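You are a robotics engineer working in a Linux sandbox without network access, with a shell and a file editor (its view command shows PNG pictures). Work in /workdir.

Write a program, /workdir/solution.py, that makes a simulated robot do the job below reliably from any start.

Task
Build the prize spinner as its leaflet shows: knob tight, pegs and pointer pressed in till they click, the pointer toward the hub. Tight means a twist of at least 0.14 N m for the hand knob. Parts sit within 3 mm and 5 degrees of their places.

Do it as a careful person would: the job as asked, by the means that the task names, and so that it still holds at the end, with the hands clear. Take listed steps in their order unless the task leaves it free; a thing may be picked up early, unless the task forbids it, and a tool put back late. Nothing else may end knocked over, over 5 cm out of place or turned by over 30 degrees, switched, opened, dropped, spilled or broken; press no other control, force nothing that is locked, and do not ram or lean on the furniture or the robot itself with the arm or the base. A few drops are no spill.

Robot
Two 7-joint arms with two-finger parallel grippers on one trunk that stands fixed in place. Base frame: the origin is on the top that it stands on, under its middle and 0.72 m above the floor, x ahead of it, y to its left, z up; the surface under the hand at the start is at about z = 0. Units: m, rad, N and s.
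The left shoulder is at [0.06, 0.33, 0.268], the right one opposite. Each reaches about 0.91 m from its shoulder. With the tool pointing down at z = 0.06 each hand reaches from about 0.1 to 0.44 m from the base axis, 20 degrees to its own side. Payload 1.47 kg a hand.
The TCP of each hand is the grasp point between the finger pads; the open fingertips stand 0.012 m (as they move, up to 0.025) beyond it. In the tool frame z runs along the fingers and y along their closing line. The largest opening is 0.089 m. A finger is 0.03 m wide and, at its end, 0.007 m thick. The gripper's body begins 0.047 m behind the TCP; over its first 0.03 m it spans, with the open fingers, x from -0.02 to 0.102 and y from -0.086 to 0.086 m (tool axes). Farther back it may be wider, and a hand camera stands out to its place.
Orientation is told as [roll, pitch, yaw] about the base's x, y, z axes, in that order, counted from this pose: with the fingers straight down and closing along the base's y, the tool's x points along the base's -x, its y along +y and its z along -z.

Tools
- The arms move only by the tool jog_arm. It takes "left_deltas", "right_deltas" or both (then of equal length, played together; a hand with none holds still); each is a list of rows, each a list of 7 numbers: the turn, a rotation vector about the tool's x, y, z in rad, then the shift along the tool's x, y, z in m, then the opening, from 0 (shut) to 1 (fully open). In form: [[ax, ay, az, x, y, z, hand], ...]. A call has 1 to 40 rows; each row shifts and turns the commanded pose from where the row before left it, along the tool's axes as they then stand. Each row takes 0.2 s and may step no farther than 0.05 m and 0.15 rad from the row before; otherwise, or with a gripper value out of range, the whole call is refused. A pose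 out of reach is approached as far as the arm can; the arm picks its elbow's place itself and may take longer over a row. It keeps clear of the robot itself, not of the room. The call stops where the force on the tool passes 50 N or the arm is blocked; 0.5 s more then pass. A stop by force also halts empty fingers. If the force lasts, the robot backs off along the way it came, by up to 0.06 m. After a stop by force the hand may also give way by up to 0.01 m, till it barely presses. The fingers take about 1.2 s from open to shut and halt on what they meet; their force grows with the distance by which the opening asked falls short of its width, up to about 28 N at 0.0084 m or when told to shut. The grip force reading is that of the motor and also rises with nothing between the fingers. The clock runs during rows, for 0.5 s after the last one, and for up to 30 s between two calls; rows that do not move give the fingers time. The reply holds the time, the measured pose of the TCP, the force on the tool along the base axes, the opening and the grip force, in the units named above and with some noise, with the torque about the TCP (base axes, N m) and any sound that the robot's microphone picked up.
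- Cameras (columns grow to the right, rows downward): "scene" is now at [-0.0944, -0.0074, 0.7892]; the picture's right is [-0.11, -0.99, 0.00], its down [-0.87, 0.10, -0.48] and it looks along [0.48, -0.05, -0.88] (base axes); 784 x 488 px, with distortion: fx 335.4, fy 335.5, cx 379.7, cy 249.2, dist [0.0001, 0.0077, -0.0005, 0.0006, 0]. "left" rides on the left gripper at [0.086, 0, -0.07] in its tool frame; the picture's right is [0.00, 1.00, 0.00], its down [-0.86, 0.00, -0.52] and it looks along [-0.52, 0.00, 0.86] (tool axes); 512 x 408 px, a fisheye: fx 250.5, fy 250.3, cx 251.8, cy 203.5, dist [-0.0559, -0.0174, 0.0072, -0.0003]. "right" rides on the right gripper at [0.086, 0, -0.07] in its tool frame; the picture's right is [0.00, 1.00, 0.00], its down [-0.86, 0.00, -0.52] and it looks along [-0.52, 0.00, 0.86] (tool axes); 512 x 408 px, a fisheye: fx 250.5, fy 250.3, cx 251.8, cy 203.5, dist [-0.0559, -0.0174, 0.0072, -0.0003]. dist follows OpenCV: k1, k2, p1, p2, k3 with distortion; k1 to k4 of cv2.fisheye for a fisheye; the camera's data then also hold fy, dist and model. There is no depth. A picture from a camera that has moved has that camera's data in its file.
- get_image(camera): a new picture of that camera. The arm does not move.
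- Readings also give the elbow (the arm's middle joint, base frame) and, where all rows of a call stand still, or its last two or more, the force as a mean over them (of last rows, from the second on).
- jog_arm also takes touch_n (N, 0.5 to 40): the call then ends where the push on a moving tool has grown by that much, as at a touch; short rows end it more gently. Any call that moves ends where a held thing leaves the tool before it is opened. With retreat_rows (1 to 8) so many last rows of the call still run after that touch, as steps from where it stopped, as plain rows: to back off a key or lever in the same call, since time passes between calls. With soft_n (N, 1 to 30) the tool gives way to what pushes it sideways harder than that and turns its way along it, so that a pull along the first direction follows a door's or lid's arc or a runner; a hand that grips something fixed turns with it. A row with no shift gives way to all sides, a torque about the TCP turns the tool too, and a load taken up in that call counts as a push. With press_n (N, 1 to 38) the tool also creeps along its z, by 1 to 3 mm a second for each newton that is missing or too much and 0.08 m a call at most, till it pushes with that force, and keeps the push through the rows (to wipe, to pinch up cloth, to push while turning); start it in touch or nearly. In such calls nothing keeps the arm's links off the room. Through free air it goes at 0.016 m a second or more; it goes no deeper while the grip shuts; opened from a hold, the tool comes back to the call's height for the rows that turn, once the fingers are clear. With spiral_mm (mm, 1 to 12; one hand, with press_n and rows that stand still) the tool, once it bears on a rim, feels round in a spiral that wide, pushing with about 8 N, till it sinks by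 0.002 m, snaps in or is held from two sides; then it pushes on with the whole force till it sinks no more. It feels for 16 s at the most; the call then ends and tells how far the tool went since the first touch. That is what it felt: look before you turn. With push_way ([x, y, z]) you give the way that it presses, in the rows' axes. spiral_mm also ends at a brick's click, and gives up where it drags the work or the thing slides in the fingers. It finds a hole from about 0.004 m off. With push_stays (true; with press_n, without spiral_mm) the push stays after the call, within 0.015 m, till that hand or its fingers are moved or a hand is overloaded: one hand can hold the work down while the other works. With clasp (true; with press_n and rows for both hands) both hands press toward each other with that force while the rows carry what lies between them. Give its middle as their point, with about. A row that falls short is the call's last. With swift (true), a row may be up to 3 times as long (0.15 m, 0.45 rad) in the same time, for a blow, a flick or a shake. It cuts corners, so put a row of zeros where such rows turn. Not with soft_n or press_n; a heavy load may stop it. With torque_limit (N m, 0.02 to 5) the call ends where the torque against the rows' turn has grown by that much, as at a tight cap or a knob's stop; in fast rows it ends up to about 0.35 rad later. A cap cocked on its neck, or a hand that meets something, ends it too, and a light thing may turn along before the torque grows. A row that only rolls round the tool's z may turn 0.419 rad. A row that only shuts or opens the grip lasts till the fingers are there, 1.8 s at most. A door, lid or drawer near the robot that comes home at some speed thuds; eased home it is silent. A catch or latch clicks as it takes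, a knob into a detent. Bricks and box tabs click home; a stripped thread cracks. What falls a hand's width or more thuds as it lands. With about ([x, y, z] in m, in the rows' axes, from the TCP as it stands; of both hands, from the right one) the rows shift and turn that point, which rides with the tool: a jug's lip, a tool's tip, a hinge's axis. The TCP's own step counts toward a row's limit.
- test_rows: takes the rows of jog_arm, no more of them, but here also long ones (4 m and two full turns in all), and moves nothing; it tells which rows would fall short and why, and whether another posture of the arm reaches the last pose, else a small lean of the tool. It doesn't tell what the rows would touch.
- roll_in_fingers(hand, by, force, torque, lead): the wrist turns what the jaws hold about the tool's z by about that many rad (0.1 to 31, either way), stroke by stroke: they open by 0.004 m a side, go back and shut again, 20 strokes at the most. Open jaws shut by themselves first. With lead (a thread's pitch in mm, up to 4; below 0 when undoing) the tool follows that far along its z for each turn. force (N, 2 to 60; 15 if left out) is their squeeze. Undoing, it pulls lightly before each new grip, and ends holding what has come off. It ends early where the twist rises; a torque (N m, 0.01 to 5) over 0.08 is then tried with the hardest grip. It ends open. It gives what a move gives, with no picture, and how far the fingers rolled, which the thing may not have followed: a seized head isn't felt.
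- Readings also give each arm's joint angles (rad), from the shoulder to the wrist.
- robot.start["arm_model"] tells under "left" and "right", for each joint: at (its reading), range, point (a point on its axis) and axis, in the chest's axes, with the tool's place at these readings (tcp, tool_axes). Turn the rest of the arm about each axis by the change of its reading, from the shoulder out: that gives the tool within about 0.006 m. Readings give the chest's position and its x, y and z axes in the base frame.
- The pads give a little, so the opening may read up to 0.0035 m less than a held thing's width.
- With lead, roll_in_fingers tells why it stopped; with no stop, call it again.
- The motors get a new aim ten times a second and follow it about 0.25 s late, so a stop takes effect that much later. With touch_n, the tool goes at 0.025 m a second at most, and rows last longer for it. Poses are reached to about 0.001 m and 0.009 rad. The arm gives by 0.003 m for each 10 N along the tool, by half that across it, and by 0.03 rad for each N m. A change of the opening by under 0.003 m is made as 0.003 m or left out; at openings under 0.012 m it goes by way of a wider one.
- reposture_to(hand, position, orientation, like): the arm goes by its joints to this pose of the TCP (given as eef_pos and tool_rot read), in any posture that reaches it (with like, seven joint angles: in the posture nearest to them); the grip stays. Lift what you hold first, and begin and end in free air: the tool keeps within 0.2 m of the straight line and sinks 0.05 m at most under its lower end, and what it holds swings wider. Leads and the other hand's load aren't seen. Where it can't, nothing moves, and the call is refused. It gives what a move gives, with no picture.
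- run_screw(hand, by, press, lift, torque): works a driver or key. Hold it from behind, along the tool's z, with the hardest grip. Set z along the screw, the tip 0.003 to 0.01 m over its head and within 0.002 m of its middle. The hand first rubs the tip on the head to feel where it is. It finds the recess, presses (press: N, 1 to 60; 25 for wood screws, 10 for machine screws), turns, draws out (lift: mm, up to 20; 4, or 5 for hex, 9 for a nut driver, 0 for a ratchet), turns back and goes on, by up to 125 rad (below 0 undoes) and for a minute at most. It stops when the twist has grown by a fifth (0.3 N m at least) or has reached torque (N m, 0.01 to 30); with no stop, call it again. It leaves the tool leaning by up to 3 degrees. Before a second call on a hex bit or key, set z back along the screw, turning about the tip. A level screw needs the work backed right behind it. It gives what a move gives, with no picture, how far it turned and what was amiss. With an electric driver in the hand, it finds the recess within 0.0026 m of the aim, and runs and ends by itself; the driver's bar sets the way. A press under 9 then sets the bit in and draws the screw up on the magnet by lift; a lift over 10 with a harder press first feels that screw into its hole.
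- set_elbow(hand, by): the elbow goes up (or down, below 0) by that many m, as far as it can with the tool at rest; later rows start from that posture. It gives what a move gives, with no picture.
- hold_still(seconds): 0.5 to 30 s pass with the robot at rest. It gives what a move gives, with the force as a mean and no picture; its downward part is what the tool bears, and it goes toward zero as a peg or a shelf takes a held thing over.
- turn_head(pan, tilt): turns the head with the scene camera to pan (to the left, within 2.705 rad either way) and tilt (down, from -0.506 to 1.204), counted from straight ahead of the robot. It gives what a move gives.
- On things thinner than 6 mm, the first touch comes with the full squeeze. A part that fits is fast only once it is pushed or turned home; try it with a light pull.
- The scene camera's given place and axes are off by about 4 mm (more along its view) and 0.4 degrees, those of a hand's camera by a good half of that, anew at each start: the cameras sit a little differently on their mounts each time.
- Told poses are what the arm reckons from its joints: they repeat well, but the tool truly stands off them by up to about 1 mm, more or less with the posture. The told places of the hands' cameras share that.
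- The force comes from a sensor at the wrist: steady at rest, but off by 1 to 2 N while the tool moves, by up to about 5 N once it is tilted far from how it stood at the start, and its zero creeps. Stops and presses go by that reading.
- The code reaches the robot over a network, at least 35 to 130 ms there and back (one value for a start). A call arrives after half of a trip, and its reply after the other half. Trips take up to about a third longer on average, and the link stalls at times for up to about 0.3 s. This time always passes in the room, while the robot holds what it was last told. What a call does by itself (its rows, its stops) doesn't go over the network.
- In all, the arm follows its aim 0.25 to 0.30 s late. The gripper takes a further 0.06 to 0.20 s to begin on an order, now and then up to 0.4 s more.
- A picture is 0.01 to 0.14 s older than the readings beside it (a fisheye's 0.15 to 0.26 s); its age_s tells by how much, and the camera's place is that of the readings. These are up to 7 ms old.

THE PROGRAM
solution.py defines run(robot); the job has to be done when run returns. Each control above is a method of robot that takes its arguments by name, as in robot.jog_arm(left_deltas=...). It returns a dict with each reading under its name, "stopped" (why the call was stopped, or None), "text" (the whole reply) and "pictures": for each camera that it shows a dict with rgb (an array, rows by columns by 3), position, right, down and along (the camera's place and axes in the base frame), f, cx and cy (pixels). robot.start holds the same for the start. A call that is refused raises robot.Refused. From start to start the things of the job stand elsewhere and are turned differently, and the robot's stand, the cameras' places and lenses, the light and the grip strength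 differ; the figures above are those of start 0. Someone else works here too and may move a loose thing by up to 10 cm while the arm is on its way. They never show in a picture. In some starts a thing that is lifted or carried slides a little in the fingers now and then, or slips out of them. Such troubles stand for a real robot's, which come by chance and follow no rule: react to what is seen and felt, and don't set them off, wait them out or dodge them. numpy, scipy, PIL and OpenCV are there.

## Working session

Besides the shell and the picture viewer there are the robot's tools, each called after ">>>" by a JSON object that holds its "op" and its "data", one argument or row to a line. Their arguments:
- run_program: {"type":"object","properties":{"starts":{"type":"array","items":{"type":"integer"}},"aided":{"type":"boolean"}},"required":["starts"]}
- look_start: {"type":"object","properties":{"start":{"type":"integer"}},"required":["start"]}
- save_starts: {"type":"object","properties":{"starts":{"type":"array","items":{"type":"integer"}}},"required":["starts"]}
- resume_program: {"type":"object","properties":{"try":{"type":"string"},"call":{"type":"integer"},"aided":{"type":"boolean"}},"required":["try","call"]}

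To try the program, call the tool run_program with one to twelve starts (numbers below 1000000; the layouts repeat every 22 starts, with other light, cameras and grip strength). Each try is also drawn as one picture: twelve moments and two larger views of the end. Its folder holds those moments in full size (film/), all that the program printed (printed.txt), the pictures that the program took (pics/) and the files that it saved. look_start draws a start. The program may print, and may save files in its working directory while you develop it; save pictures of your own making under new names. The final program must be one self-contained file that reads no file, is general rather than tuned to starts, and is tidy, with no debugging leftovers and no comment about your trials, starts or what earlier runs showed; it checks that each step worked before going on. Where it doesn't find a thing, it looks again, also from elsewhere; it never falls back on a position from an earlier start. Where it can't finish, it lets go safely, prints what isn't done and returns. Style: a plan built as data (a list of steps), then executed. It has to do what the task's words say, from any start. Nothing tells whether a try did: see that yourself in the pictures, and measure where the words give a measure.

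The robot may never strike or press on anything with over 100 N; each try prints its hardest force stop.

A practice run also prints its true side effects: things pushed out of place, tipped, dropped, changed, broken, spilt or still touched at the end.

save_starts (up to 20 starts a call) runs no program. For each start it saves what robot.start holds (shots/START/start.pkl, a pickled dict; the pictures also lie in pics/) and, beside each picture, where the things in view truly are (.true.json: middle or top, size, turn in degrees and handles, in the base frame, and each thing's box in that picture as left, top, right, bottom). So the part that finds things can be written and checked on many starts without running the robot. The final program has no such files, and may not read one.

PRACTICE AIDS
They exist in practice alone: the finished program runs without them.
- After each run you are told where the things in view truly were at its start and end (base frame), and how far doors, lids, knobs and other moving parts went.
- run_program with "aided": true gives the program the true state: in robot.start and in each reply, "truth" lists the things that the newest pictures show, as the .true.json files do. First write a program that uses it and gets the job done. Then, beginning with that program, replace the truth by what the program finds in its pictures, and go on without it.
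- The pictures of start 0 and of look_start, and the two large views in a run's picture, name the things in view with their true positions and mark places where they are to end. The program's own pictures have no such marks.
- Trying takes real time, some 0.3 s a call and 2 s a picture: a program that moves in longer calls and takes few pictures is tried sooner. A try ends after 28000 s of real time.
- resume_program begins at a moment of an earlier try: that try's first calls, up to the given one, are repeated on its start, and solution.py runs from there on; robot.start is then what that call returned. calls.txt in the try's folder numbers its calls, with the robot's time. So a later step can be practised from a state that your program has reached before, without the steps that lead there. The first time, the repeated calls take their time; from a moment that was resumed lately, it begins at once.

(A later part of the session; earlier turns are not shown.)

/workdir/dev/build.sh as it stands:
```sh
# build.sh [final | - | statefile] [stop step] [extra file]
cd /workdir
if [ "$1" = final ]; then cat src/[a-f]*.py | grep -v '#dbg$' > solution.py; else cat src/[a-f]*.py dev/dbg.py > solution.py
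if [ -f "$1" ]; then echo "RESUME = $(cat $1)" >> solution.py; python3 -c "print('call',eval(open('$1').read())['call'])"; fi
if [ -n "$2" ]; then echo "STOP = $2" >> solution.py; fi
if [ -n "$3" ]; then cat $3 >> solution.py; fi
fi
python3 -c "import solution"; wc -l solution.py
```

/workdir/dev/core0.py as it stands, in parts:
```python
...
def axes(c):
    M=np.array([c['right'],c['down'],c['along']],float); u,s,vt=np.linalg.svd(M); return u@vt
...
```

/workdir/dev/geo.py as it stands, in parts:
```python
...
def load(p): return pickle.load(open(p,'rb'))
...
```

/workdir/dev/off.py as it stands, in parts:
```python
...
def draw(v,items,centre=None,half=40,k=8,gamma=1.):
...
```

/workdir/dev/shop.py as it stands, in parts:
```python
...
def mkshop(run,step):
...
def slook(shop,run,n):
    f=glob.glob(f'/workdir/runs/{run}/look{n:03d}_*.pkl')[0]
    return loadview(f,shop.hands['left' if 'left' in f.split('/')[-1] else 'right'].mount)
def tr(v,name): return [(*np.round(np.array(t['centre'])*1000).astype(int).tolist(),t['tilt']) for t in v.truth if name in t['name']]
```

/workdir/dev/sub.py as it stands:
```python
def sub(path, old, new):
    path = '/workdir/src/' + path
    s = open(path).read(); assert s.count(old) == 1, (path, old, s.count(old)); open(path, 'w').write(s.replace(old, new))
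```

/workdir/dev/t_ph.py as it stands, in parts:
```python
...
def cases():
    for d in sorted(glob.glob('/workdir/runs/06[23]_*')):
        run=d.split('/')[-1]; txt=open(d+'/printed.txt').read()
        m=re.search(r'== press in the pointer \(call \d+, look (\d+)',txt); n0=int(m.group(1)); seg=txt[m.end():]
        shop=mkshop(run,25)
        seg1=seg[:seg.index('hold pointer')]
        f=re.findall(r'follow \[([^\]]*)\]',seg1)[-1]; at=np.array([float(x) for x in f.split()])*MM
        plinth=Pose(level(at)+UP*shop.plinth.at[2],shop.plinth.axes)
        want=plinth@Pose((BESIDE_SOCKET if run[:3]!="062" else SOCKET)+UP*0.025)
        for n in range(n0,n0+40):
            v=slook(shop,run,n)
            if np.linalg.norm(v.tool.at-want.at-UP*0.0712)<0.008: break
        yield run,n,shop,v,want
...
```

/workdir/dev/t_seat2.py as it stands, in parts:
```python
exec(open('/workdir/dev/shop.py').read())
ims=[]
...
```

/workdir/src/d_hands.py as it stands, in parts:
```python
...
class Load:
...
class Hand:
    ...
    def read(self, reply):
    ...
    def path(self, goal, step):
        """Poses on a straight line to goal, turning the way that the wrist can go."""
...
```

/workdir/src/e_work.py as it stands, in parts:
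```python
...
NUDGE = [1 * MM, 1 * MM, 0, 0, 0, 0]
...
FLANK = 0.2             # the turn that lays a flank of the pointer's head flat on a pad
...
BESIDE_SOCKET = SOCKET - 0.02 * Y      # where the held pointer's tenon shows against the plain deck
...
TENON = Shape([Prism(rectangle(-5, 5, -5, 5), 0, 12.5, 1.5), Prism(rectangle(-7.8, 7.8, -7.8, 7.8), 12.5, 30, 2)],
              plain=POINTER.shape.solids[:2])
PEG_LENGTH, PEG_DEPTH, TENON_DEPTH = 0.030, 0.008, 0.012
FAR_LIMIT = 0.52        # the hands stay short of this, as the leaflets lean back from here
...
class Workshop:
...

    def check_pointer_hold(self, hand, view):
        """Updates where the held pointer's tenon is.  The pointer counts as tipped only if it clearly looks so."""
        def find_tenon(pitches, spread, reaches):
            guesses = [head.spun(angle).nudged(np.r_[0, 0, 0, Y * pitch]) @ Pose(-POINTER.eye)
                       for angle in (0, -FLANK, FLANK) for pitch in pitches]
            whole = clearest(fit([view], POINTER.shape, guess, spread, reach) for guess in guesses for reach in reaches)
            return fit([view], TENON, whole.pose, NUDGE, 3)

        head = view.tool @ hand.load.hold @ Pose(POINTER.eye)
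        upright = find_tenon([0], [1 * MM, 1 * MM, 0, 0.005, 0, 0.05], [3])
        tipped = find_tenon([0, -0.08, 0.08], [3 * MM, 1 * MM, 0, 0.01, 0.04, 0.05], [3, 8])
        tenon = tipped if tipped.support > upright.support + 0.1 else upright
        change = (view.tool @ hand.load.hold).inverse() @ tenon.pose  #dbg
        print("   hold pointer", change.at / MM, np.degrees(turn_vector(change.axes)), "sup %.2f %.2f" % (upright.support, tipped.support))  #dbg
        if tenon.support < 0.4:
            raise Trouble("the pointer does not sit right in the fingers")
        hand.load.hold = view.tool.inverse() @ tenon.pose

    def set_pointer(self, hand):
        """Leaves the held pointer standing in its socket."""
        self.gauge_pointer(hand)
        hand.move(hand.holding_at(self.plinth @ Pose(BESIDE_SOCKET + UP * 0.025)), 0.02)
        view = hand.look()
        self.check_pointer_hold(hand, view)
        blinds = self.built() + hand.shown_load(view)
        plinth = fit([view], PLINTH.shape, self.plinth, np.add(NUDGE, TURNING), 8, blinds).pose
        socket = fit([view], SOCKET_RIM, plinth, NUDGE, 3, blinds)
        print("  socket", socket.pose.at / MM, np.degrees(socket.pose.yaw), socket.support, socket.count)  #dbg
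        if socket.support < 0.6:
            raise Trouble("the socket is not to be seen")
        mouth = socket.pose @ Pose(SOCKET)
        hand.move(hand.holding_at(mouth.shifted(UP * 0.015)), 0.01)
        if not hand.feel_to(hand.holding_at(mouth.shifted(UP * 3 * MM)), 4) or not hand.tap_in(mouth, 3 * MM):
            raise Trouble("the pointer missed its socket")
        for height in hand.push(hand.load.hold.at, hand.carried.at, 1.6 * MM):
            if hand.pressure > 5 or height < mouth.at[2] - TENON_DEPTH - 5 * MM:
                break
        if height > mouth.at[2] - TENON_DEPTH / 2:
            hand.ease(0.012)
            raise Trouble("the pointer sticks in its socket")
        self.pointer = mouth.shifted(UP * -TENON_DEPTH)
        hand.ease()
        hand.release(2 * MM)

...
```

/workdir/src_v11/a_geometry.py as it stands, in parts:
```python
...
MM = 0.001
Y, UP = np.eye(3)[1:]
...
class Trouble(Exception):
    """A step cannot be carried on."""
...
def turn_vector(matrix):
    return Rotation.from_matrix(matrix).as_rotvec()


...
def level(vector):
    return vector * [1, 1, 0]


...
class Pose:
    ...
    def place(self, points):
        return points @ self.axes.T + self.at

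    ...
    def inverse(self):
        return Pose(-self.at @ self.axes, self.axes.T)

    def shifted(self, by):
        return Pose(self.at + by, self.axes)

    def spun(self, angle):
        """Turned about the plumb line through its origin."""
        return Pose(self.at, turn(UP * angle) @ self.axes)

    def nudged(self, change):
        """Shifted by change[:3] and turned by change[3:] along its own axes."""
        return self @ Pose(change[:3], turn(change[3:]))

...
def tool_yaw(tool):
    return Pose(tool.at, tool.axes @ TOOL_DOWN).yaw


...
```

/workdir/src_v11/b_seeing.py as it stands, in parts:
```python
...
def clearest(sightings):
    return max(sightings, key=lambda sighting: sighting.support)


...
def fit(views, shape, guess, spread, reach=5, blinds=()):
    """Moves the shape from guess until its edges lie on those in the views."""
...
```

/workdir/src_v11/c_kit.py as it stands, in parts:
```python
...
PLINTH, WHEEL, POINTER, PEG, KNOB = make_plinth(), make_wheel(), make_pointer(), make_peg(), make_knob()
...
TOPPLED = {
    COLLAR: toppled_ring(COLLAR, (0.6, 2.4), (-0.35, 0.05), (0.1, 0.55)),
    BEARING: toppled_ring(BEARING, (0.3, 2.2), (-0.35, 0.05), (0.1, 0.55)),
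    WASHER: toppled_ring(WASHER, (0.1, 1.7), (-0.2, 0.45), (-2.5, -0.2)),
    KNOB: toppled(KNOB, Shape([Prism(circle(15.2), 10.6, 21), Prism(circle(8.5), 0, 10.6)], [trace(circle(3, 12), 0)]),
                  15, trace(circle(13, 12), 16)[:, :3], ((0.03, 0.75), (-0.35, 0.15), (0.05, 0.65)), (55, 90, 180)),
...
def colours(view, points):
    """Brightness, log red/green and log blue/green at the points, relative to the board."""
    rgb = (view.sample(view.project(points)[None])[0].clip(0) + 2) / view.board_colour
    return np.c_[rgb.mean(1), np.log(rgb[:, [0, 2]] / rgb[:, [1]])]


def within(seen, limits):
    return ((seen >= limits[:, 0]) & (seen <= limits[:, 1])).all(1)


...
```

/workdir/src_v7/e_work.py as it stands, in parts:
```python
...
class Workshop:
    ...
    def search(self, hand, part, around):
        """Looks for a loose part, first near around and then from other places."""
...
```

View /workdir/v/m.png

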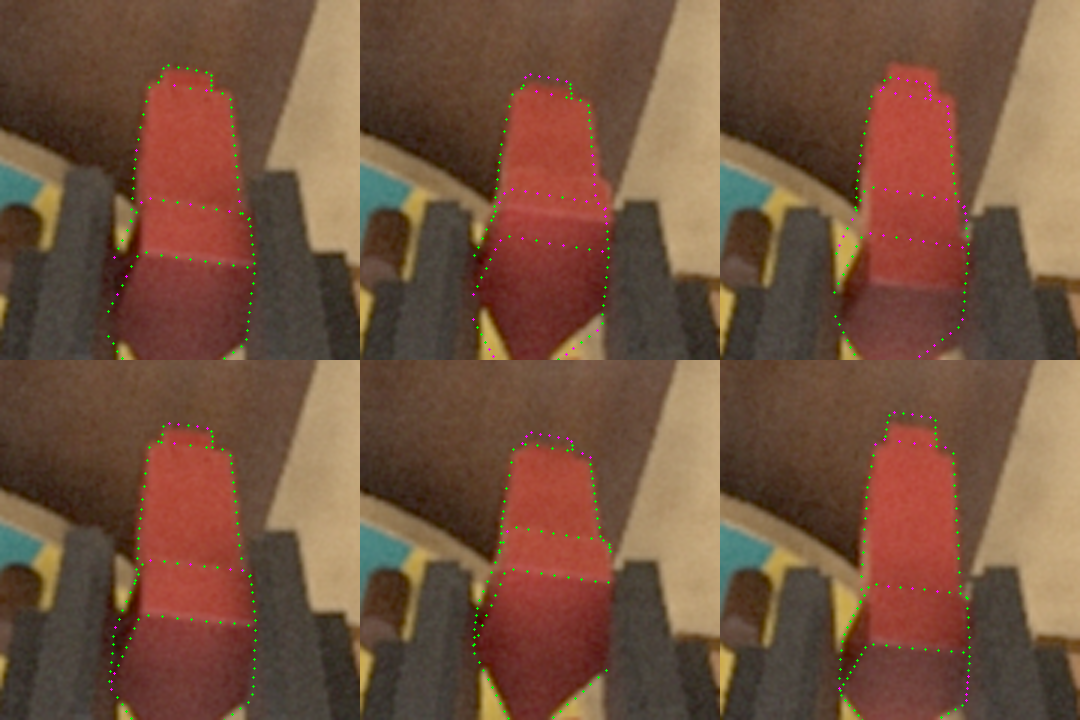

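```bash
cd /workdir; cat > /tmp/ed.py <<'EOF'
exec(open('/workdir/dev/sub.py').read())
s=open('/workdir/src/e_work.py').read()
a=s.index('        def find_tenon(pitches'); b=s.index('        change = (view.tool @ hand.load.hold).inverse() @ tenon.pose  #dbg')
s=s[:a]+'''        def find_pointer(pitches, spread):
            return clearest(fit([view], POINTER.shape, foot.spun(angle).nudged(np.r_[0, 0, 0, Y * pitch]), spread, 3)
                            for angle in (0, -FLANK, FLANK) for pitch in pitches)

        # The tenon ends where its red does.
        foot = view.tool @ hand.load.hold
        shifts = np.outer(np.arange(25, -25, -0.5) * MM, level(foot.axes[:, 0]))
        red = within(colours(view, foot.place(TENON_EDGE) + shifts), TOPPLED[POINTER].swatches[0][1])
        foot = foot.shifted(shifts[red.argmax()])
        upright = find_pointer([0], [0.5 * MM, 1 * MM, 0, 0.005, 0.01, 0.05])
        tipped = find_pointer(np.arange(-7, 8) * 0.05, [0.5 * MM, 1 * MM, 0, 0.01, 0.03, 0.05])
        tenon = fit([view], TENON, (tipped if tipped.support > upright.support + 0.1 else upright).pose, NUDGE, 2)
'''+s[b:]
s=s.replace('''PEG_LENGTH, PEG_DEPTH''','''TENON_EDGE = np.array([5 * MM, 0, 0])  # the middle of its end's edge on the camera's side
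PEG_LENGTH, PEG_DEPTH''',1)
s=s.replace('''"sup %.2f %.2f" % (upright.support, tipped.support))  #dbg''','''"sup %.2f %.2f %.2f shift %.1f" % (upright.support, tipped.support, tenon.support, shifts[red.argmax()] @ foot.axes[:, 0] / MM))  #dbg''')
open('/workdir/src/e_work.py','w').write(s)
EOF
python3 /tmp/ed.py
cat > dev/t_skew.py <<'EOF'
exec(open('/workdir/dev/shop.py').read())
shop=mkshop('077_start1025',25); hand=shop.hands['right']
ims=[]
for run in sys.argv[1:]:
  for n,hold,true,tool,case in pickle.load(open(f'/workdir/runs/{run}/skew.pkl','rb')):
    v=slook(shop,run,n); v.tool=Pose(*tool); hold,true=Pose(*hold),Pose(*true)
    print('case',case,tr(v,'pointer'))
    hand.load=Load(POINTER,hold,None); shop.check_pointer_hold(hand,v); p=v.tool@hand.load.hold
    ch=(v.tool@true).inverse()@p
    print('  tenon',ch.at/MM,np.degrees(turn_vector(ch.axes)),'tilt %.1f'%np.degrees(p.tilt))
    ims.append(draw(v,[(POINTER.shape,p)],(v.tool@hold).place(POINTER.middle),60,3,.6))
cv2.imwrite('/workdir/v/m.png',np.hstack(ims)[...,::-1])
EOF
python3 dev/t_skew.py 079_start1025
cat > dev/t_ph2.py <<'EOF'
exec(open('/workdir/dev/shop.py').read())
import os
for f in sorted(glob.glob('/workdir/runs/0[5-7]*/state26.txt')):
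    run=f.split('/')[-2]
    if not os.path.exists(f.replace('26','25')): continue
    txt=open(f'/workdir/runs/{run}/printed.txt').read()
    m=re.search(r'== press in the pointer \(call \d+, look (\d+)',txt); m2=re.search(r'== have the spinner back.*look (\d+)',txt)
    old=re.findall(r'hold pointer (.*)',txt)
    if not m or not m2 or not old: continue
    try: shop=mkshop(run,26)
    except Exception as e: continue
    hand=shop.hands['right']; n=int(m2.group(1))-1
    if not glob.glob(f'/workdir/runs/{run}/look{n:03d}_*'): continue
    v=slook(shop,run,n)
    foot=shop.plinth@Pose(BESIDE_SOCKET+UP*.025)
    if np.linalg.norm(level(v.tool.at-foot.at))>.01: continue
    hand.load=Load(POINTER,v.tool.inverse()@foot,None)
    print(run,'OLD',old[-1][:90]); print('             ',end='')
    try: shop.check_pointer_hold(hand,v)
    except Trouble as e: print(e)
EOF
python3 dev/t_ph2.py 2>&1 | sed 's/  */ /g' | paste - - | cut -c1-210
```

```text
case (0, 0, 0) [(398, -142, 93, 1)]
   hold pointer [ 0.36 -0.34 -0.  ] [ 0.01 -0.27  1.54] sup 0.71 0.72 0.69 shift 0.5
  tenon [ 0.36 -0.34  0.29] [ 0.01 -0.27  1.54] tilt 0.4
case (-8, 10, 0.15) [(400, -141, 94, 6)]
   hold pointer [-1.96 -0.6   0.1 ] [-0.36  6.33  1.16] sup 0.49 0.81 0.68 shift -1.0
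  tenon [ 0.13 -0.23  0.74] [ 1.28 -2.11  1.18] tilt 6.3
case (8, 10, -0.15) [(397, -142, 92, 11)]
   hold pointer [ 4.84 -0.35  0.05] [  1.69 -11.67   2.11] sup 0.50 0.76 0.61 shift 4.5
  tenon [ 2.42 -0.85 -1.37] [ 0.16 -3.21  2.15] tilt 11.8
063_start212 OLD [ 1.777 -0.5246 -0.0629] [ 0.3331 -1.7179 1.7677] sup 0.79 tenon [-0.9811 -0.1623 -0.027	 hold pointer [-0.8 -1.72 0. ] [-0.2 -0.22 -1.03] sup 0.70 0.70 0.78 shift -0.5
063_start213 OLD [-4.3047 -1.0318 0.1494] [-0.3177 1.0996 2.1185] sup 0.75 tenon [-0.067 -0.2586 0.003	 hold pointer [-5.19 -1.16 0. ] [0. 0.87 1.26] sup 0.70 0.71 0.71 shift -5.0
063_start214 OLD [ 1.5131 -0.4432 -0.3267] [ 0.2421 -1.741 1.5953] sup 0.83 tenon [-1.0415 -0.1022 -0.034	 hold pointer [-0.91 -1.32 -0. ] [ 0.11 -0.42 -1.01] sup 0.74 0.73 0.80 shift -0.5
063_start215 OLD [ 0.4857 -0.6732 -0.0003] [0.1216 0.6159 4.4513] sup 0.83 tenon [-0.0495 0.0296 0.0006] 	 hold pointer [ 1.24 -0.31 0. ] [0.19 0.42 4.66] sup 0.80 0.81 0.81 shift 1.5
063_start216 OLD [ 2.1334 -0.1257 -0.0343] [ 0.347 -1.7896 1.5869] sup 0.81 tenon [-0.7313 -0.0745 -0.023	 hold pointer [ 1.06 -0.89 -0. ] [ 0. -1.19 1.48] sup 0.82 0.81 0.65 shift 0.5
063_start217 OLD [-0.2226 -0.6075 -0.202 ] [ 0.0447 -0.0597 -2.1852] sup 0.80 tenon [-0.0758 -0.0147 0.000	 hold pointer [-0.11 -0.85 0. ] [-0.56 -0.26 -1.02] sup 0.80 0.81 0.82 shift -0.5
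063_start218 OLD [ 0.2889 -0.8983 -0.2285] [ 0.0433 -0.8338 2.4981] sup 0.83 tenon [-0.5103 -0.076 -0.008	 hold pointer [-0.47 -0.26 -0. ] [-0.29 -0.7 2.26] sup 0.82 0.82 0.71 shift -0.5
063_start219 OLD [-0.1501 -0.8423 -0.1828] [-0.4628 0.4267 2.2613] sup 0.72 tenon [-0.1588 -0.0082 0.001	 hold pointer [ 0.07 -0.26 0. ] [-0.49 0.71 1.22] sup 0.70 0.73 0.77 shift 0.5
063_start220 OLD [ 0.0616 -0.5121 -0.0007] [-0.2907 -0.2654 0.5661] sup 0.76 tenon [ 0.2862 0.0275 -0.000	 hold pointer [-0.31 -0.28 0. ] [-0.19 -0.11 1.46] sup 0.72 0.73 0.81 shift 0.0
063_start221 OLD [ 0.4422 -0.3879 -0.2408] [-0.1155 -0.5866 -0.7189] sup 0.76 tenon [ 0.5952 -0.01 0.004	 hold pointer [ 0.96 -0.9 -0. ] [-0.04 -0.94 -0.61] sup 0.72 0.71 0.69 shift 1.0
063_start222 OLD [ 1.4737 -0.2796 0. ] [ 0.961 -1.3199 1.0647] sup 0.78 tenon [-0.3106 -0.0293 -0.006	 hold pointer [ 0.38 -0.85 0. ] [ 0.13 -0.47 1.07] sup 0.79 0.79 0.82 shift 0.0
063_start223 OLD [ 0.1152 -0.3173 -0.2197] [-0.2877 -0.3632 0.1719] sup 0.82 tenon [-0.0259 -0.0838 0.000	 hold pointer [ 0.88 -0.52 -0. ] [-0.42 -0.8 0.82] sup 0.76 0.75 0.79 shift 1.0
069_start300 OLD [0.6894 0.17 0. ] [ 0.0361 0. -0.092 ] sup 0.86 0.73	 hold pointer [ 1.61 0.2 -0. ] [ 0.19 -0.7 0.56] sup 0.79 0.78 0.83 shift 1.5
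069_start301 OLD [ 0.3637 -0.7729 0.0002] [-0.3715 -0. -0.6496] sup 0.75 0.67	 hold pointer [12.82 -0.46 -0.04] [ 0.54 -9.32 11.68] sup 0.47 0.57 0.44 shift 13.0
069_start302 OLD [ 0.9174 -0.3407 0.0003] [-0.1636 0. 0.8296] sup 0.73 0.69	 hold pointer [ 0.48 -0.83 -0. ] [ 0.13 -0.31 0.68] sup 0.77 0.77 0.73 shift 1.0
069_start303 OLD [ 0.2586 -0.7206 -0.2542] [0.6522 0.6341 0.1593] sup 0.60 0.75	 hold pointer [-0.2 -1.1 -0. ] [ 0.05 -0.18 -0.93] sup 0.70 0.70 0.60 shift 0.5
069_start304 OLD [ 0.3558 -0.6991 0.0003] [-0.3329 0. -0.0731] sup 0.72 0.74	 hold pointer [ 0.32 -0.24 0. ] [-0.15 -0.34 0.49] sup 0.77 0.77 0.77 shift 0.5
069_start305 OLD [ 0.4436 -0.3749 0.0002] [-0.1704 0. -0.2662] sup 0.69 0.52	 hold pointer [ 0.09 -0.15 0.05] [0.54 3.18 0.15] sup 0.61 0.74 0.80 shift 1.0
069_start306 OLD [ 0.2271 -0.5196 0.0003] [-0.1163 -0. 1.1128] sup 0.70 0.51	 hold pointer [ 1.16 -0.66 -0.01] [-0.17 -1.08 1.11] sup 0.75 0.81 0.58 shift 1.0
069_start307 OLD [ 0.0716 -0.8372 -0.0001] [-0.2956 0. 0.139 ] sup 0.64 0.64	 hold pointer [ 0.06 -0.81 -0.01] [ 0.07 -1.11 1.52] sup 0.72 0.70 0.65 shift 0.0
069_start308 OLD [-0.2432 -0.2034 0.0003] [-0.1578 -0. 0.833 ] sup 0.81 0.54	 hold pointer [ 0.55 -0.41 0. ] [-0.37 0.33 1.56] sup 0.79 0.80 0.80 shift 1.5
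069_start309 OLD [-0.3835 -0.7773 -0.0001] [-0.1922 0. -0.8011] sup 0.74 0.63	 hold pointer [ 0.16 -0.96 0. ] [-0.15 -0.31 -0.48] sup 0.73 0.72 0.70 shift 0.5
069_start310 OLD [ 0.7798 -0.2435 -0. ] [-0.0065 0. 0.2131] sup 0.86 0.83	 hold pointer [ 0.61 -0.42 -0. ] [-0. -0.85 1.19] sup 0.73 0.71 0.77 shift 1.0
069_start311 OLD [ 0.0806 -0.4453 0.0002] [-0.2033 0. 0.0614] sup 0.67 0.62	 hold pointer [-0.19 -0.26 0. ] [0.18 0.35 4.36] sup 0.66 0.68 0.67 shift 0.5
073_start302 OLD [ 1.1674 0.0224 -0.0001] [-0.072 -0. 0.7144] sup 0.80 0.68	 hold pointer [ 1.03 -0.11 -0. ] [ 0.04 -0.67 1.53] sup 0.69 0.72 0.72 shift 0.5
074_start1012 OLD [-0.7605 -0.401 -0.0001] [-0.0461 0.0187 3.2312] sup 0.67 0.66	 hold pointer [ 0.18 0.21 -0.01] [ 0.75 -0.71 2.15] sup 0.80 0.81 0.68 shift 0.5
074_start1013 OLD [ 0.2857 -0.7399 -0.0002] [-0.2111 -0. -0.3953] sup 0.85 0.78	 hold pointer [ 0.5 -0.05 0. ] [ 0.19 -0.4 -0.22] sup 0.75 0.76 0.81 shift 0.5
074_start1014 OLD [ 0.1367 -0.3115 0.0001] [-0.3364 -0. -0.694 ] sup 0.81 0.78	 hold pointer [ 8.85 -0.42 0. ] [ 0.19 0.08 12.17] sup 0.50 0.58 0.32 shift 9.5
the pointer does not sit right in the fingers	074_start1015 OLD [-0.3932 -0.3759 -0. ] [0.0004 0. 0.7746] sup 0.77 0.71
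 hold pointer [-0.41 -1.16 -0. ] [-0.07 -0.3 0.72] sup 0.68 0.71 0.75 shift 0.5	074_start1016 OLD [-0.2534 -0.3334 0. ] [0.0245 0. 1.0529] sup 0.73 0.57
 hold pointer [ 1.34 -0.92 -0. ] [-0.43 -0.89 0.1 ] sup 0.66 0.70 0.69 shift 1.0	074_start1017 OLD [ 1.095 -0.3121 -0.0001] [-0.063 0. -0.1384] sup 0.78 0.68
 hold pointer [ 0.91 -0.27 -0. ] [-0.14 0.14 1.15] sup 0.72 0.74 0.80 shift 1.5	074_start1018 OLD [-0.0276 -0.7298 -0.0001] [-0.0643 -0. 0.0959] sup 0.74 0.64
 hold pointer [ 0.31 -0.96 0. ] [ 0.19 -0.82 0.15] sup 0.74 0.74 0.68 shift 0.0	074_start1019 OLD [ 0.925 -0.2431 -0. ] [0.0509 0. 1.8443] sup 0.72 0.72
 hold pointer [ 0.96 -0.45 -0. ] [ 0.1 -0.08 2.31] sup 0.72 0.75 0.71 shift 1.0	074_start1020 OLD [ 0.6357 -0.3267 0. ] [-0.1969 0. -0.6755] sup 0.77 0.68
 hold pointer [ 0.97 -0.28 0. ] [-0.02 0.02 -0.09] sup 0.74 0.75 0.80 shift 1.5	074_start1021 OLD [ 0.0244 -0.165 -0.0005] [-0.2229 0. 0.3225] sup 0.74 0.65
 hold pointer [ 1.18 -0.02 -0. ] [-0.04 -0.38 0.57] sup 0.75 0.74 0.71 shift 1.5	074_start1022 OLD [ 0.0724 -0.6919 0.0002] [-0.0264 -0.0028 4.6498] sup 0.79 0.63
 hold pointer [ 0.08 -0.84 -0.03] [ 0.63 -3.27 3.4 ] sup 0.60 0.77 0.73 shift 0.5	074_start1023 OLD [ 0.3509 -0.9205 0.0004] [-0.1859 0. -0.4989] sup 0.79 0.63
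 hold pointer [ 0.62 -0.9 0. ] [-0.16 -0.51 -0.29] sup 0.77 0.76 0.81 shift 0.5	077_start1025 OLD [-0.163 -0.9557 0.0006] [-0.394 0. 0.9217] sup 0.78 0.73
 hold pointer [ 1. -0.71 0. ] [-0.29 -0.72 1.4 ] sup 0.75 0.73 0.70 shift 1.5	
```

```bash
cd /workdir; cat > /tmp/ed.py <<'EOF'
s=open('/workdir/src/e_work.py').read()
a=s.index('    def check_pointer_hold'); b=s.index('    def set_pointer')
s=s[:a]+'''    def check_pointer_hold(self, hand, view):
        """Updates where the held pointer's tenon is.  The pointer counts as askew only if it clearly looks so."""
        def find_tenon(foot, pitches, spread):
            guesses = [foot.spun(angle).nudged(np.r_[0, 0, 0, Y * pitch])
                       for angle in (0, -FLANK, FLANK) for pitch in pitches]
            whole = clearest(fit([view], POINTER.shape, guess, spread, 3) for guess in guesses)
            return whole.support, fit([view], TENON, whole.pose, NUDGE, 3)

        before = view.tool @ hand.load.hold
        shifts = np.outer(np.arange(25, -25, -0.5) * MM, level(before.axes[:, 0]))
        redness = colours(view, before.place(TENON_EDGE) + shifts)[:, 1]
        shift = shifts[np.cumsum(redness - np.percentile(redness, [10, 90]).mean()).argmin()]   # to where red begins
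        upright, tenon = find_tenon(before, [0], [1 * MM, 1 * MM, 0, 0.005, 0, 0.05])
        askew, other = find_tenon(before.shifted(shift), np.arange(-7, 8) * 0.05, [0.5 * MM, MM, 0, 0.01, 0.03, 0.05])
        if askew + other.support > upright + tenon.support + 0.2:
            tenon = other
        change = before.inverse() @ tenon.pose  #dbg
        print("   hold pointer", change.at / MM, np.degrees(turn_vector(change.axes)), "sup %.2f %.2f | %.2f %.2f %s shift %.1f" % (upright, askew, tenon.support, other.support, tenon is other, shift @ before.axes[:, 0] / MM))  #dbg
        if tenon.support < 0.4:
            raise Trouble("the pointer does not sit right in the fingers")
        hand.load.hold = view.tool.inverse() @ tenon.pose

'''+s[b:]
open('/workdir/src/e_work.py','w').write(s)
EOF
python3 /tmp/ed.py; python3 dev/t_skew.py 079_start1025;  python3 dev/t_ph2.py 2>&1 | sed 's/  */ /g' | paste - - | sed 's/OLD \(\[[^]]*\]\).*hold pointer/\1/' | cut -c1-210
```

```text
case (0, 0, 0) [(398, -142, 93, 1)]
   hold pointer [ 0.04 -0.39 -0.  ] [-0.06 -0.    1.15] sup 0.74 0.74 | 0.74 0.74 False shift 0.0
  tenon [ 0.04 -0.39  0.29] [-0.06 -0.    1.15] tilt 0.2
case (-8, 10, 0.15) [(400, -141, 94, 6)]
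   hold pointer [-2.14 -0.61  0.02] [-0.42  7.    0.81] sup 0.54 0.74 | 0.71 0.71 True shift -2.0
  tenon [-0.04 -0.23  0.64] [ 1.25 -1.43  0.84] tilt 7.0
case (8, 10, -0.15) [(397, -142, 92, 11)]
   hold pointer [ 3.99 -0.44 -0.  ] [ 0.69 -8.5   0.93] sup 0.48 0.71 | 0.76 0.76 True shift 4.0
  tenon [ 1.57 -0.94 -1.29] [-0.93 -0.06  1.  ] tilt 8.6
063_start212 [ 1.777 -0.5246 -0.0629] [-0.86 -1.72 0. ] [-0.22 -0. -0.93] sup 0.71 0.70 | 0.78 0.78 False shift -0.5
063_start213 [-4.3047 -1.0318 0.1494] [-5.61 -1.18 0.03] [0.08 2.27 0.73] sup 0.49 0.71 | 0.72 0.72 True shift -5.0
063_start214 [ 1.5131 -0.4432 -0.3267] [-0.97 -1.3 -0. ] [ 0.15 -0. -1.17] sup 0.72 0.73 | 0.82 0.79 False shift -0.5
063_start215 [ 0.4857 -0.6732 -0.0003] [ 1.52 -0.27 0. ] [0.21 0.02 5.29] sup 0.75 0.81 | 0.75 0.82 False shift 1.5
063_start216 [ 2.1334 -0.1257 -0.0343] [ 0.6 -1. -0. ] [-0.22 0. 0.83] sup 0.79 0.81 | 0.66 0.65 False shift 0.5
063_start217 [-0.2226 -0.6075 -0.202 ] [-0.24 -0.87 0. ] [-0.61 -0. -1.08] sup 0.80 0.77 | 0.82 0.82 False shift 0.5
063_start218 [ 0.2889 -0.8983 -0.2285] [-0.74 -0.29 0. ] [-0.33 0. 2.35] sup 0.83 0.82 | 0.71 0.69 False shift -0.5
063_start219 [-0.1501 -0.8423 -0.1828] [ 0.13 -0.26 -0. ] [-0.5 -0. -0.32] sup 0.66 0.73 | 0.81 0.78 False shift 0.5
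063_start220 [ 0.0616 -0.5121 -0.0007] [-0.36 -0.3 -0. ] [-0.23 0. 1.36] sup 0.73 0.73 | 0.81 0.74 False shift 0.0
063_start221 [ 0.4422 -0.3879 -0.2408] [ 0.3 -1.07 -0. ] [-0.25 -0. -1.22] sup 0.71 0.73 | 0.73 0.70 False shift 0.5
063_start222 [ 1.4737 -0.2796 0. ] [ 0.21 -0.89 0. ] [ 0.03 -0. 1.08] sup 0.75 0.79 | 0.83 0.81 False shift 0.0
063_start223 [ 0.1152 -0.3173 -0.2197] [ 0.62 -0.57 0. ] [-0.59 0. 0.63] sup 0.75 0.75 | 0.83 0.76 False shift 1.0
069_start300 [0.6894 0.17 0. ] [ 1.25 0.11 -0. ] [-0.05 -0. -0.44] sup 0.80 0.78 | 0.85 0.82 False shift 1.5
069_start301 [ 0.3637 -0.7729 0.0002] [ 0.09 -0.97 0. ] [-0.45 0. -0.65] sup 0.74 0.74 | 0.75 0.77 False shift 0.5
069_start302 [ 0.9174 -0.3407 0.0003] [ 0.31 -0.87 -0. ] [ 0.08 -0. 0.52] sup 0.75 0.77 | 0.71 0.73 False shift 1.0
069_start303 [ 0.2586 -0.7206 -0.2542] [-0.26 -1.1 -0. ] [ 0.04 -0. -1.2 ] sup 0.70 0.70 | 0.59 0.58 False shift 0.5
069_start304 [ 0.3558 -0.6991 0.0003] [ 0.05 -0.25 0. ] [-0.14 0. -0.02] sup 0.75 0.77 | 0.71 0.74 False shift 0.5
069_start305 [ 0.4436 -0.3749 0.0002] [ 0.09 -0.15 0.05] [0.54 3.18 0.15] sup 0.59 0.74 | 0.80 0.80 True shift 1.0
069_start306 [ 0.2271 -0.5196 0.0003] [ 0.79 -0.65 0. ] [-0.14 0. 1.22] sup 0.69 0.81 | 0.69 0.77 False shift 1.0
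069_start307 [ 0.0716 -0.8372 -0.0001] [-0.38 -0.94 0. ] [-0.18 -0. 1.61] sup 0.67 0.70 | 0.73 0.68 False shift 0.0
069_start308 [-0.2432 -0.2034 0.0003] [ 0.54 -0.47 0. ] [-0.32 0. 0.43] sup 0.70 0.80 | 0.78 0.80 False shift 1.5
069_start309 [-0.3835 -0.7773 -0.0001] [-0.29 -1.03 -0. ] [-0.18 0. -0.74] sup 0.73 0.72 | 0.72 0.70 False shift 0.5
069_start310 [ 0.7798 -0.2435 -0. ] [ 0.19 -0.49 -0. ] [-0.14 -0. 0.33] sup 0.73 0.71 | 0.85 0.85 False shift 1.0
069_start311 [ 0.0806 -0.4453 0.0002] [-0.3 -0.19 0. ] [-0.21 -0. -0.33] sup 0.74 0.73 | 0.67 0.69 False shift 0.0
073_start302 [ 1.1674 0.0224 -0.0001] [ 0.63 -0.26 -0. ] [-0.19 -0. 0.68] sup 0.78 0.71 | 0.80 0.71 False shift 1.0
074_start1012 [-0.7605 -0.401 -0.0001] [-0.18 0.16 0. ] [0.57 0. 1.28] sup 0.83 0.81 | 0.75 0.68 False shift 0.0
074_start1013 [ 0.2857 -0.7399 -0.0002] [ 0.32 -0.08 0. ] [ 0.13 0. -0.35] sup 0.71 0.74 | 0.85 0.86 False shift 1.0
074_start1014 [ 0.1367 -0.3115 0.0001] [-0.59 -0.11 -0. ] [-0.08 -0. -0.04] sup 0.80 0.78 | 0.84 0.80 False shift 0.0
074_start1015 [-0.3932 -0.3759 -0. ] [-0.66 -1.22 0. ] [-0.11 0. 0.47] sup 0.71 0.70 | 0.77 0.81 False shift 0.0
074_start1016 [-0.2534 -0.3334 0. ] [ 0.72 -1.04 0. ] [-0.66 0. -0.39] sup 0.66 0.70 | 0.77 0.73 False shift 1.0
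074_start1017 [ 1.095 -0.3121 -0.0001] [ 0.81 -0.26 0. ] [-0.05 0. 0.04] sup 0.70 0.74 | 0.79 0.80 False shift 1.5
074_start1018 [-0.0276 -0.7298 -0.0001] [ 0.04 -1.02 0. ] [ 0.01 -0. -0.18] sup 0.71 0.74 | 0.73 0.68 False shift 0.0
074_start1019 [ 0.925 -0.2431 -0. ] [ 0.89 -0.47 -0. ] [0.07 0. 2.13] sup 0.73 0.75 | 0.69 0.75 False shift 0.5
074_start1020 [ 0.6357 -0.3267 0. ] [ 0.94 -0.28 0. ] [-0. 0. -0.2] sup 0.74 0.75 | 0.77 0.80 False shift 1.5
074_start1021 [ 0.0244 -0.165 -0.0005] [ 0.93 -0.08 -0. ] [-0.13 0. 0.19] sup 0.77 0.75 | 0.76 0.73 False shift 1.0
074_start1022 [ 0.0724 -0.6919 0.0002] [-0.49 -0.48 -0. ] [-0. 0. 3.5] sup 0.59 0.77 | 0.73 0.69 False shift 0.5
074_start1023 [ 0.3509 -0.9205 0.0004] [ 0.34 -0.96 0. ] [-0.26 0. -0.35] sup 0.77 0.76 | 0.78 0.77 False shift 0.5
077_start1025 [-0.163 -0.9557 0.0006] [ 0.33 -0.81 0. ] [-0.33 -0. 1.24] sup 0.77 0.78 | 0.78 0.68 False shift 1.0
```

```bash
cd /workdir; cat > dev/e_real.py <<'EOF'

_load = load_state
def load_state(shop):
    n = _load(shop); hand = shop.hands['right']
    hand.aim, hand.opening = hand.tool, 0.0
    foot = Pose(hand.tool.at - UP * 0.0737).spun(tool_yaw(hand.tool) - math.pi - FLANK)
    hand.load = Load(POINTER, hand.tool.inverse() @ foot, Pose(np.array([.414, -.364, .012])).spun(1.57))
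    shop.plinth = shop.plinth.shifted(np.array([0, -.001, 0]))
    return n
EOF
sh dev/build.sh runs/077_start1025/state25.txt 99 dev/e_real.py
```

```text
call 599
2065 solution.py
```

>>> {"op": "resume_program", "data": {
  "try": "075_start1025",
  "call": 727,
  "aided": true
}}

```text
start 1025: the program ran to its end; ended at 1704 s after 274 calls; force stops 0; side effects: none; picture: runs/080_start1025/film.png
truly, at the start (base frame, m): spinner plinth middle [0.318, -0.079, 0.055], turned -91.0 degrees; axle collar middle [0.249, 0.327, 0.019], turned -91.0 degrees; thrust bearing middle [0.248, 0.252, 0.017], turned -91.0 degrees; thick washer middle [0.379, -0.398, 0.022], turned -91.0 degrees; painted wheel middle [0.421, 0.273, 0.026], turned -91.0 degrees; wheel peg middle [0.236, -0.223, 0.029], turned -1.0 degrees; wheel peg middle [0.236, -0.281, 0.029], turned -1.0 degrees; wheel peg middle [0.235, -0.339, 0.029], turned -1.0 degrees; wheel peg middle [0.234, -0.397, 0.029], turned -1.0 degrees; wheel peg middle [0.296, -0.223, 0.029], turned -1.0 degrees; wheel peg middle [0.296, -0.281, 0.029], turned -1.0 degrees; wheel peg middle [0.295, -0.339, 0.029], turned -1.0 degrees; wheel peg middle [0.294, -0.397, 0.029], turned -1.0 degrees; hand knob middle [0.38, -0.32, 0.023], turned -1.0 degrees; wheel pointer middle [0.38, -0.24, 0.046], turned -91.0 degrees; spinner board middle [0.359, -0.029, 0.013], turned -91.0 degrees
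truly, at the end (base frame, m): spinner plinth middle [0.318, -0.079, 0.055], turned -91.0 degrees; thick washer middle [0.294, -0.079, 0.088], turned -147.0 degrees; painted wheel middle [0.294, -0.078, 0.072], turned -90.0 degrees; wheel peg middle [0.368, -0.048, 0.076], turned 129.0 degrees; wheel peg middle [0.22, -0.047, 0.075], turned -68.0 degrees; wheel peg middle [0.22, -0.109, 0.076], turned -19.0 degrees; wheel peg middle [0.368, -0.11, 0.076], turned 142.0 degrees; wheel peg middle [0.325, -0.004, 0.076], turned -167.0 degrees; wheel peg middle [0.263, -0.152, 0.075], turned 22.0 degrees; wheel peg middle [0.324, -0.153, 0.075], turned 76.0 degrees; wheel peg middle [0.263, -0.004, 0.076], turned -82.0 degrees; hand knob middle [0.293, -0.079, 0.102], turned 93.0 degrees; wheel pointer middle [0.4, -0.08, 0.056], turned -89.0 degrees; spinner board middle [0.359, -0.03, 0.013], turned -91.0 degrees; leaflet middle [0.632, -0.27, 0.133], turned -90.0 degrees; leaflet middle [0.632, 0.17, 0.133], turned -90.0 degrees
```

```bash
cd /workdir; grep -v '^\s*$' runs/080_start1025/printed.txt | grep -v 'found\|grasp:\|survey' | cut -c1-200 | tail -70
```

```text
   measured [ 412.4509 -371.8107   22.2976] tilt 84 way -91 sup 0.80
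  gripped 0.0221 [ 0.3491  0.3004 -4.1875]
   T look 33 [412.0, -392.0, 45.0] [('pointer', 413, -371, 29, 84)]
   centred by 0.40501339489773525
     tug 0.8 -0.2
     tug 1.8 -0.1
     tug 3.0 -0.3
     tug 4.3 -0.2
   lay out: lean 1.05 tilt 1.47 False
   put back [-0.177  -0.3891  0.0472] stopped in row 7 (right hand): the force on the tool changed by as much as was asked; the commanded pose now lies on the row's line, as far along as the tool got
   T look 34 [399.0, -334.0, 179.0] []
   T look 35 [404.0, -365.0, 131.0] []
   T look 36 [414.0, -378.0, 93.0] []
   measured [ 415.2836 -342.8515   19.3513] tilt 85 way -90 sup 0.87
  gripped 0.0218 [-0.1005 -0.1762 -8.8627]
   T look 37 [415.0, -377.0, 38.0] [('pointer', 416, -343, 28, 84)]
   centred by -0.30551278872120724
     tug 1.4 -0.2
     tug 2.4 -0.1
     tug 3.8 -0.3
     tug 5.2 -0.4
   lay out: lean -0.43 tilt 0.00 True
   put back [ 1.1051 -0.6481 -0.8586] stopped in row 7 (right hand): the force on the tool changed by as much as was asked; the commanded pose now lies on the row's line, as far along as the tool got
   T look 38 [399.0, -335.0, 180.0] []
   T look 39 [415.0, -366.0, 121.0] []
   foot [ 415.1805 -366.427    12.1576]
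  gripped 0.0218 [-0.5893 -0.1928  0.8   ]
   T look 40 [414.0, -366.0, 86.0] [('pointer', 416, -374, 44, 1)]
   centred by 0.5699115268263388
   T look 41 [406.0, -141.0, 184.0] [('pointer', 398, -141, 142, 2)]
   follow [293.5131 -79.5028  59.1424] yaw -0.19 tilt 0.03 sup 0.87 72
  gauge 2.01086082876261
   T look 42 [405.0, -141.0, 135.0] [('pointer', 397, -141, 93, 1)]
   hold pointer [-1.7138 -0.1361 -0.0001] [0.6496 0.     4.3671] sup 0.69 0.72 | 0.65 0.65 False shift -2.0
   T look 43 [407.0, -100.0, 135.0] [('pointer', 399, -101, 93, 1)]
   hold pointer [-1.0144 -0.103  -0.0011] [ 0.0818 -0.0506 -3.1632] sup 0.70 0.74 | 0.67 0.71 False shift 0.0
  socket [293.715  -79.9838  36.1556] -0.8263618395203177 0.9285714030265808 28
     tap 0 [-0.  -0.5 -0.7] 0.3
     tap 0 [ 0.1 -0.3 -1. ] 4.1
     tap 1 [ 0.1 -0.2 -1. ] 3.8
     tap 2 [ 0.1 -0.1 -1.1] 3.8
     tap 3 [ 0.   0.1 -1.2] 3.2
     tap 4 [-0.2 -0.2 -1.3] 2.6
     tap 5 [ 0.4 -0.4 -0.8] 3.6
     tap 6 [-0.6  0.1 -2.6] -0.3
     tap 6 [-0.8 -0.  -3.8] -0.3
     push z 31.26 F -0.4 side [0.1 0.1] f [ 0.3 -0.3]
     push z 28.96 F 0.1 side [0.3 0.2] f [-0.2  0.1]
     push z 27.86 F 0.2 side [0.4 0.2] f [-0.2  0. ]
     push z 26.76 F -0.1 side [0.2 0.3] f [ 0.  -0.4]
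     push z 25.46 F 2.3 side [0.1 0.4] f [-0.7 -0.5]
     push z 25.36 F 4.7 side [0.21 0.43] f [-1.5 -1. ]
     push z 25.37 F 8.5 side [0.26 0.47] f [-2.9 -0.6]
     push z 89.60 F -0.1 side [-0.14 -0.54] f [ 0.2 -0.2]
     push z 88.40 F 1.1 side [0.16 0.66] f [-0.1 -0.2]
     push z 88.30 F 4.2 side [0.46 0.16] f [-0.8  0.1]
     push z 88.20 F 7.6 side [0.4  0.21] f [-1.1  0. ]
     push z 88.20 F 9.4 side [0.6  0.41] f [-1.5 -0.3]
     push z 88.10 F 12.8 side [0.65 0.72] f [-1.8 -0.8]
     push z 88.10 F 14.3 side [0.42 0.43] f [-0.7 -0.4]
   ~ 269 jog_arm ['heard: snap']
     push z 87.10 F 16.6 side [0.07 0.03] f [-1.4 -0.8]
== have the spinner back in its place (call 270, look 44, t 1697)
== look the spinner over (call 270, look 44, t 1697)
   T look 44 [295.0, -50.0, 210.0] []
   follow [293.6807 -78.8225  59.1389] yaw -0.16 tilt 0.02 sup 0.92 122
   plinth yaw -0.74
  pointer [-0.9855  0.8706  0.    ] 0.9263584017753601 103
== clear the hand away (call 273, look 45, t 1701)
The spinner is built.
```

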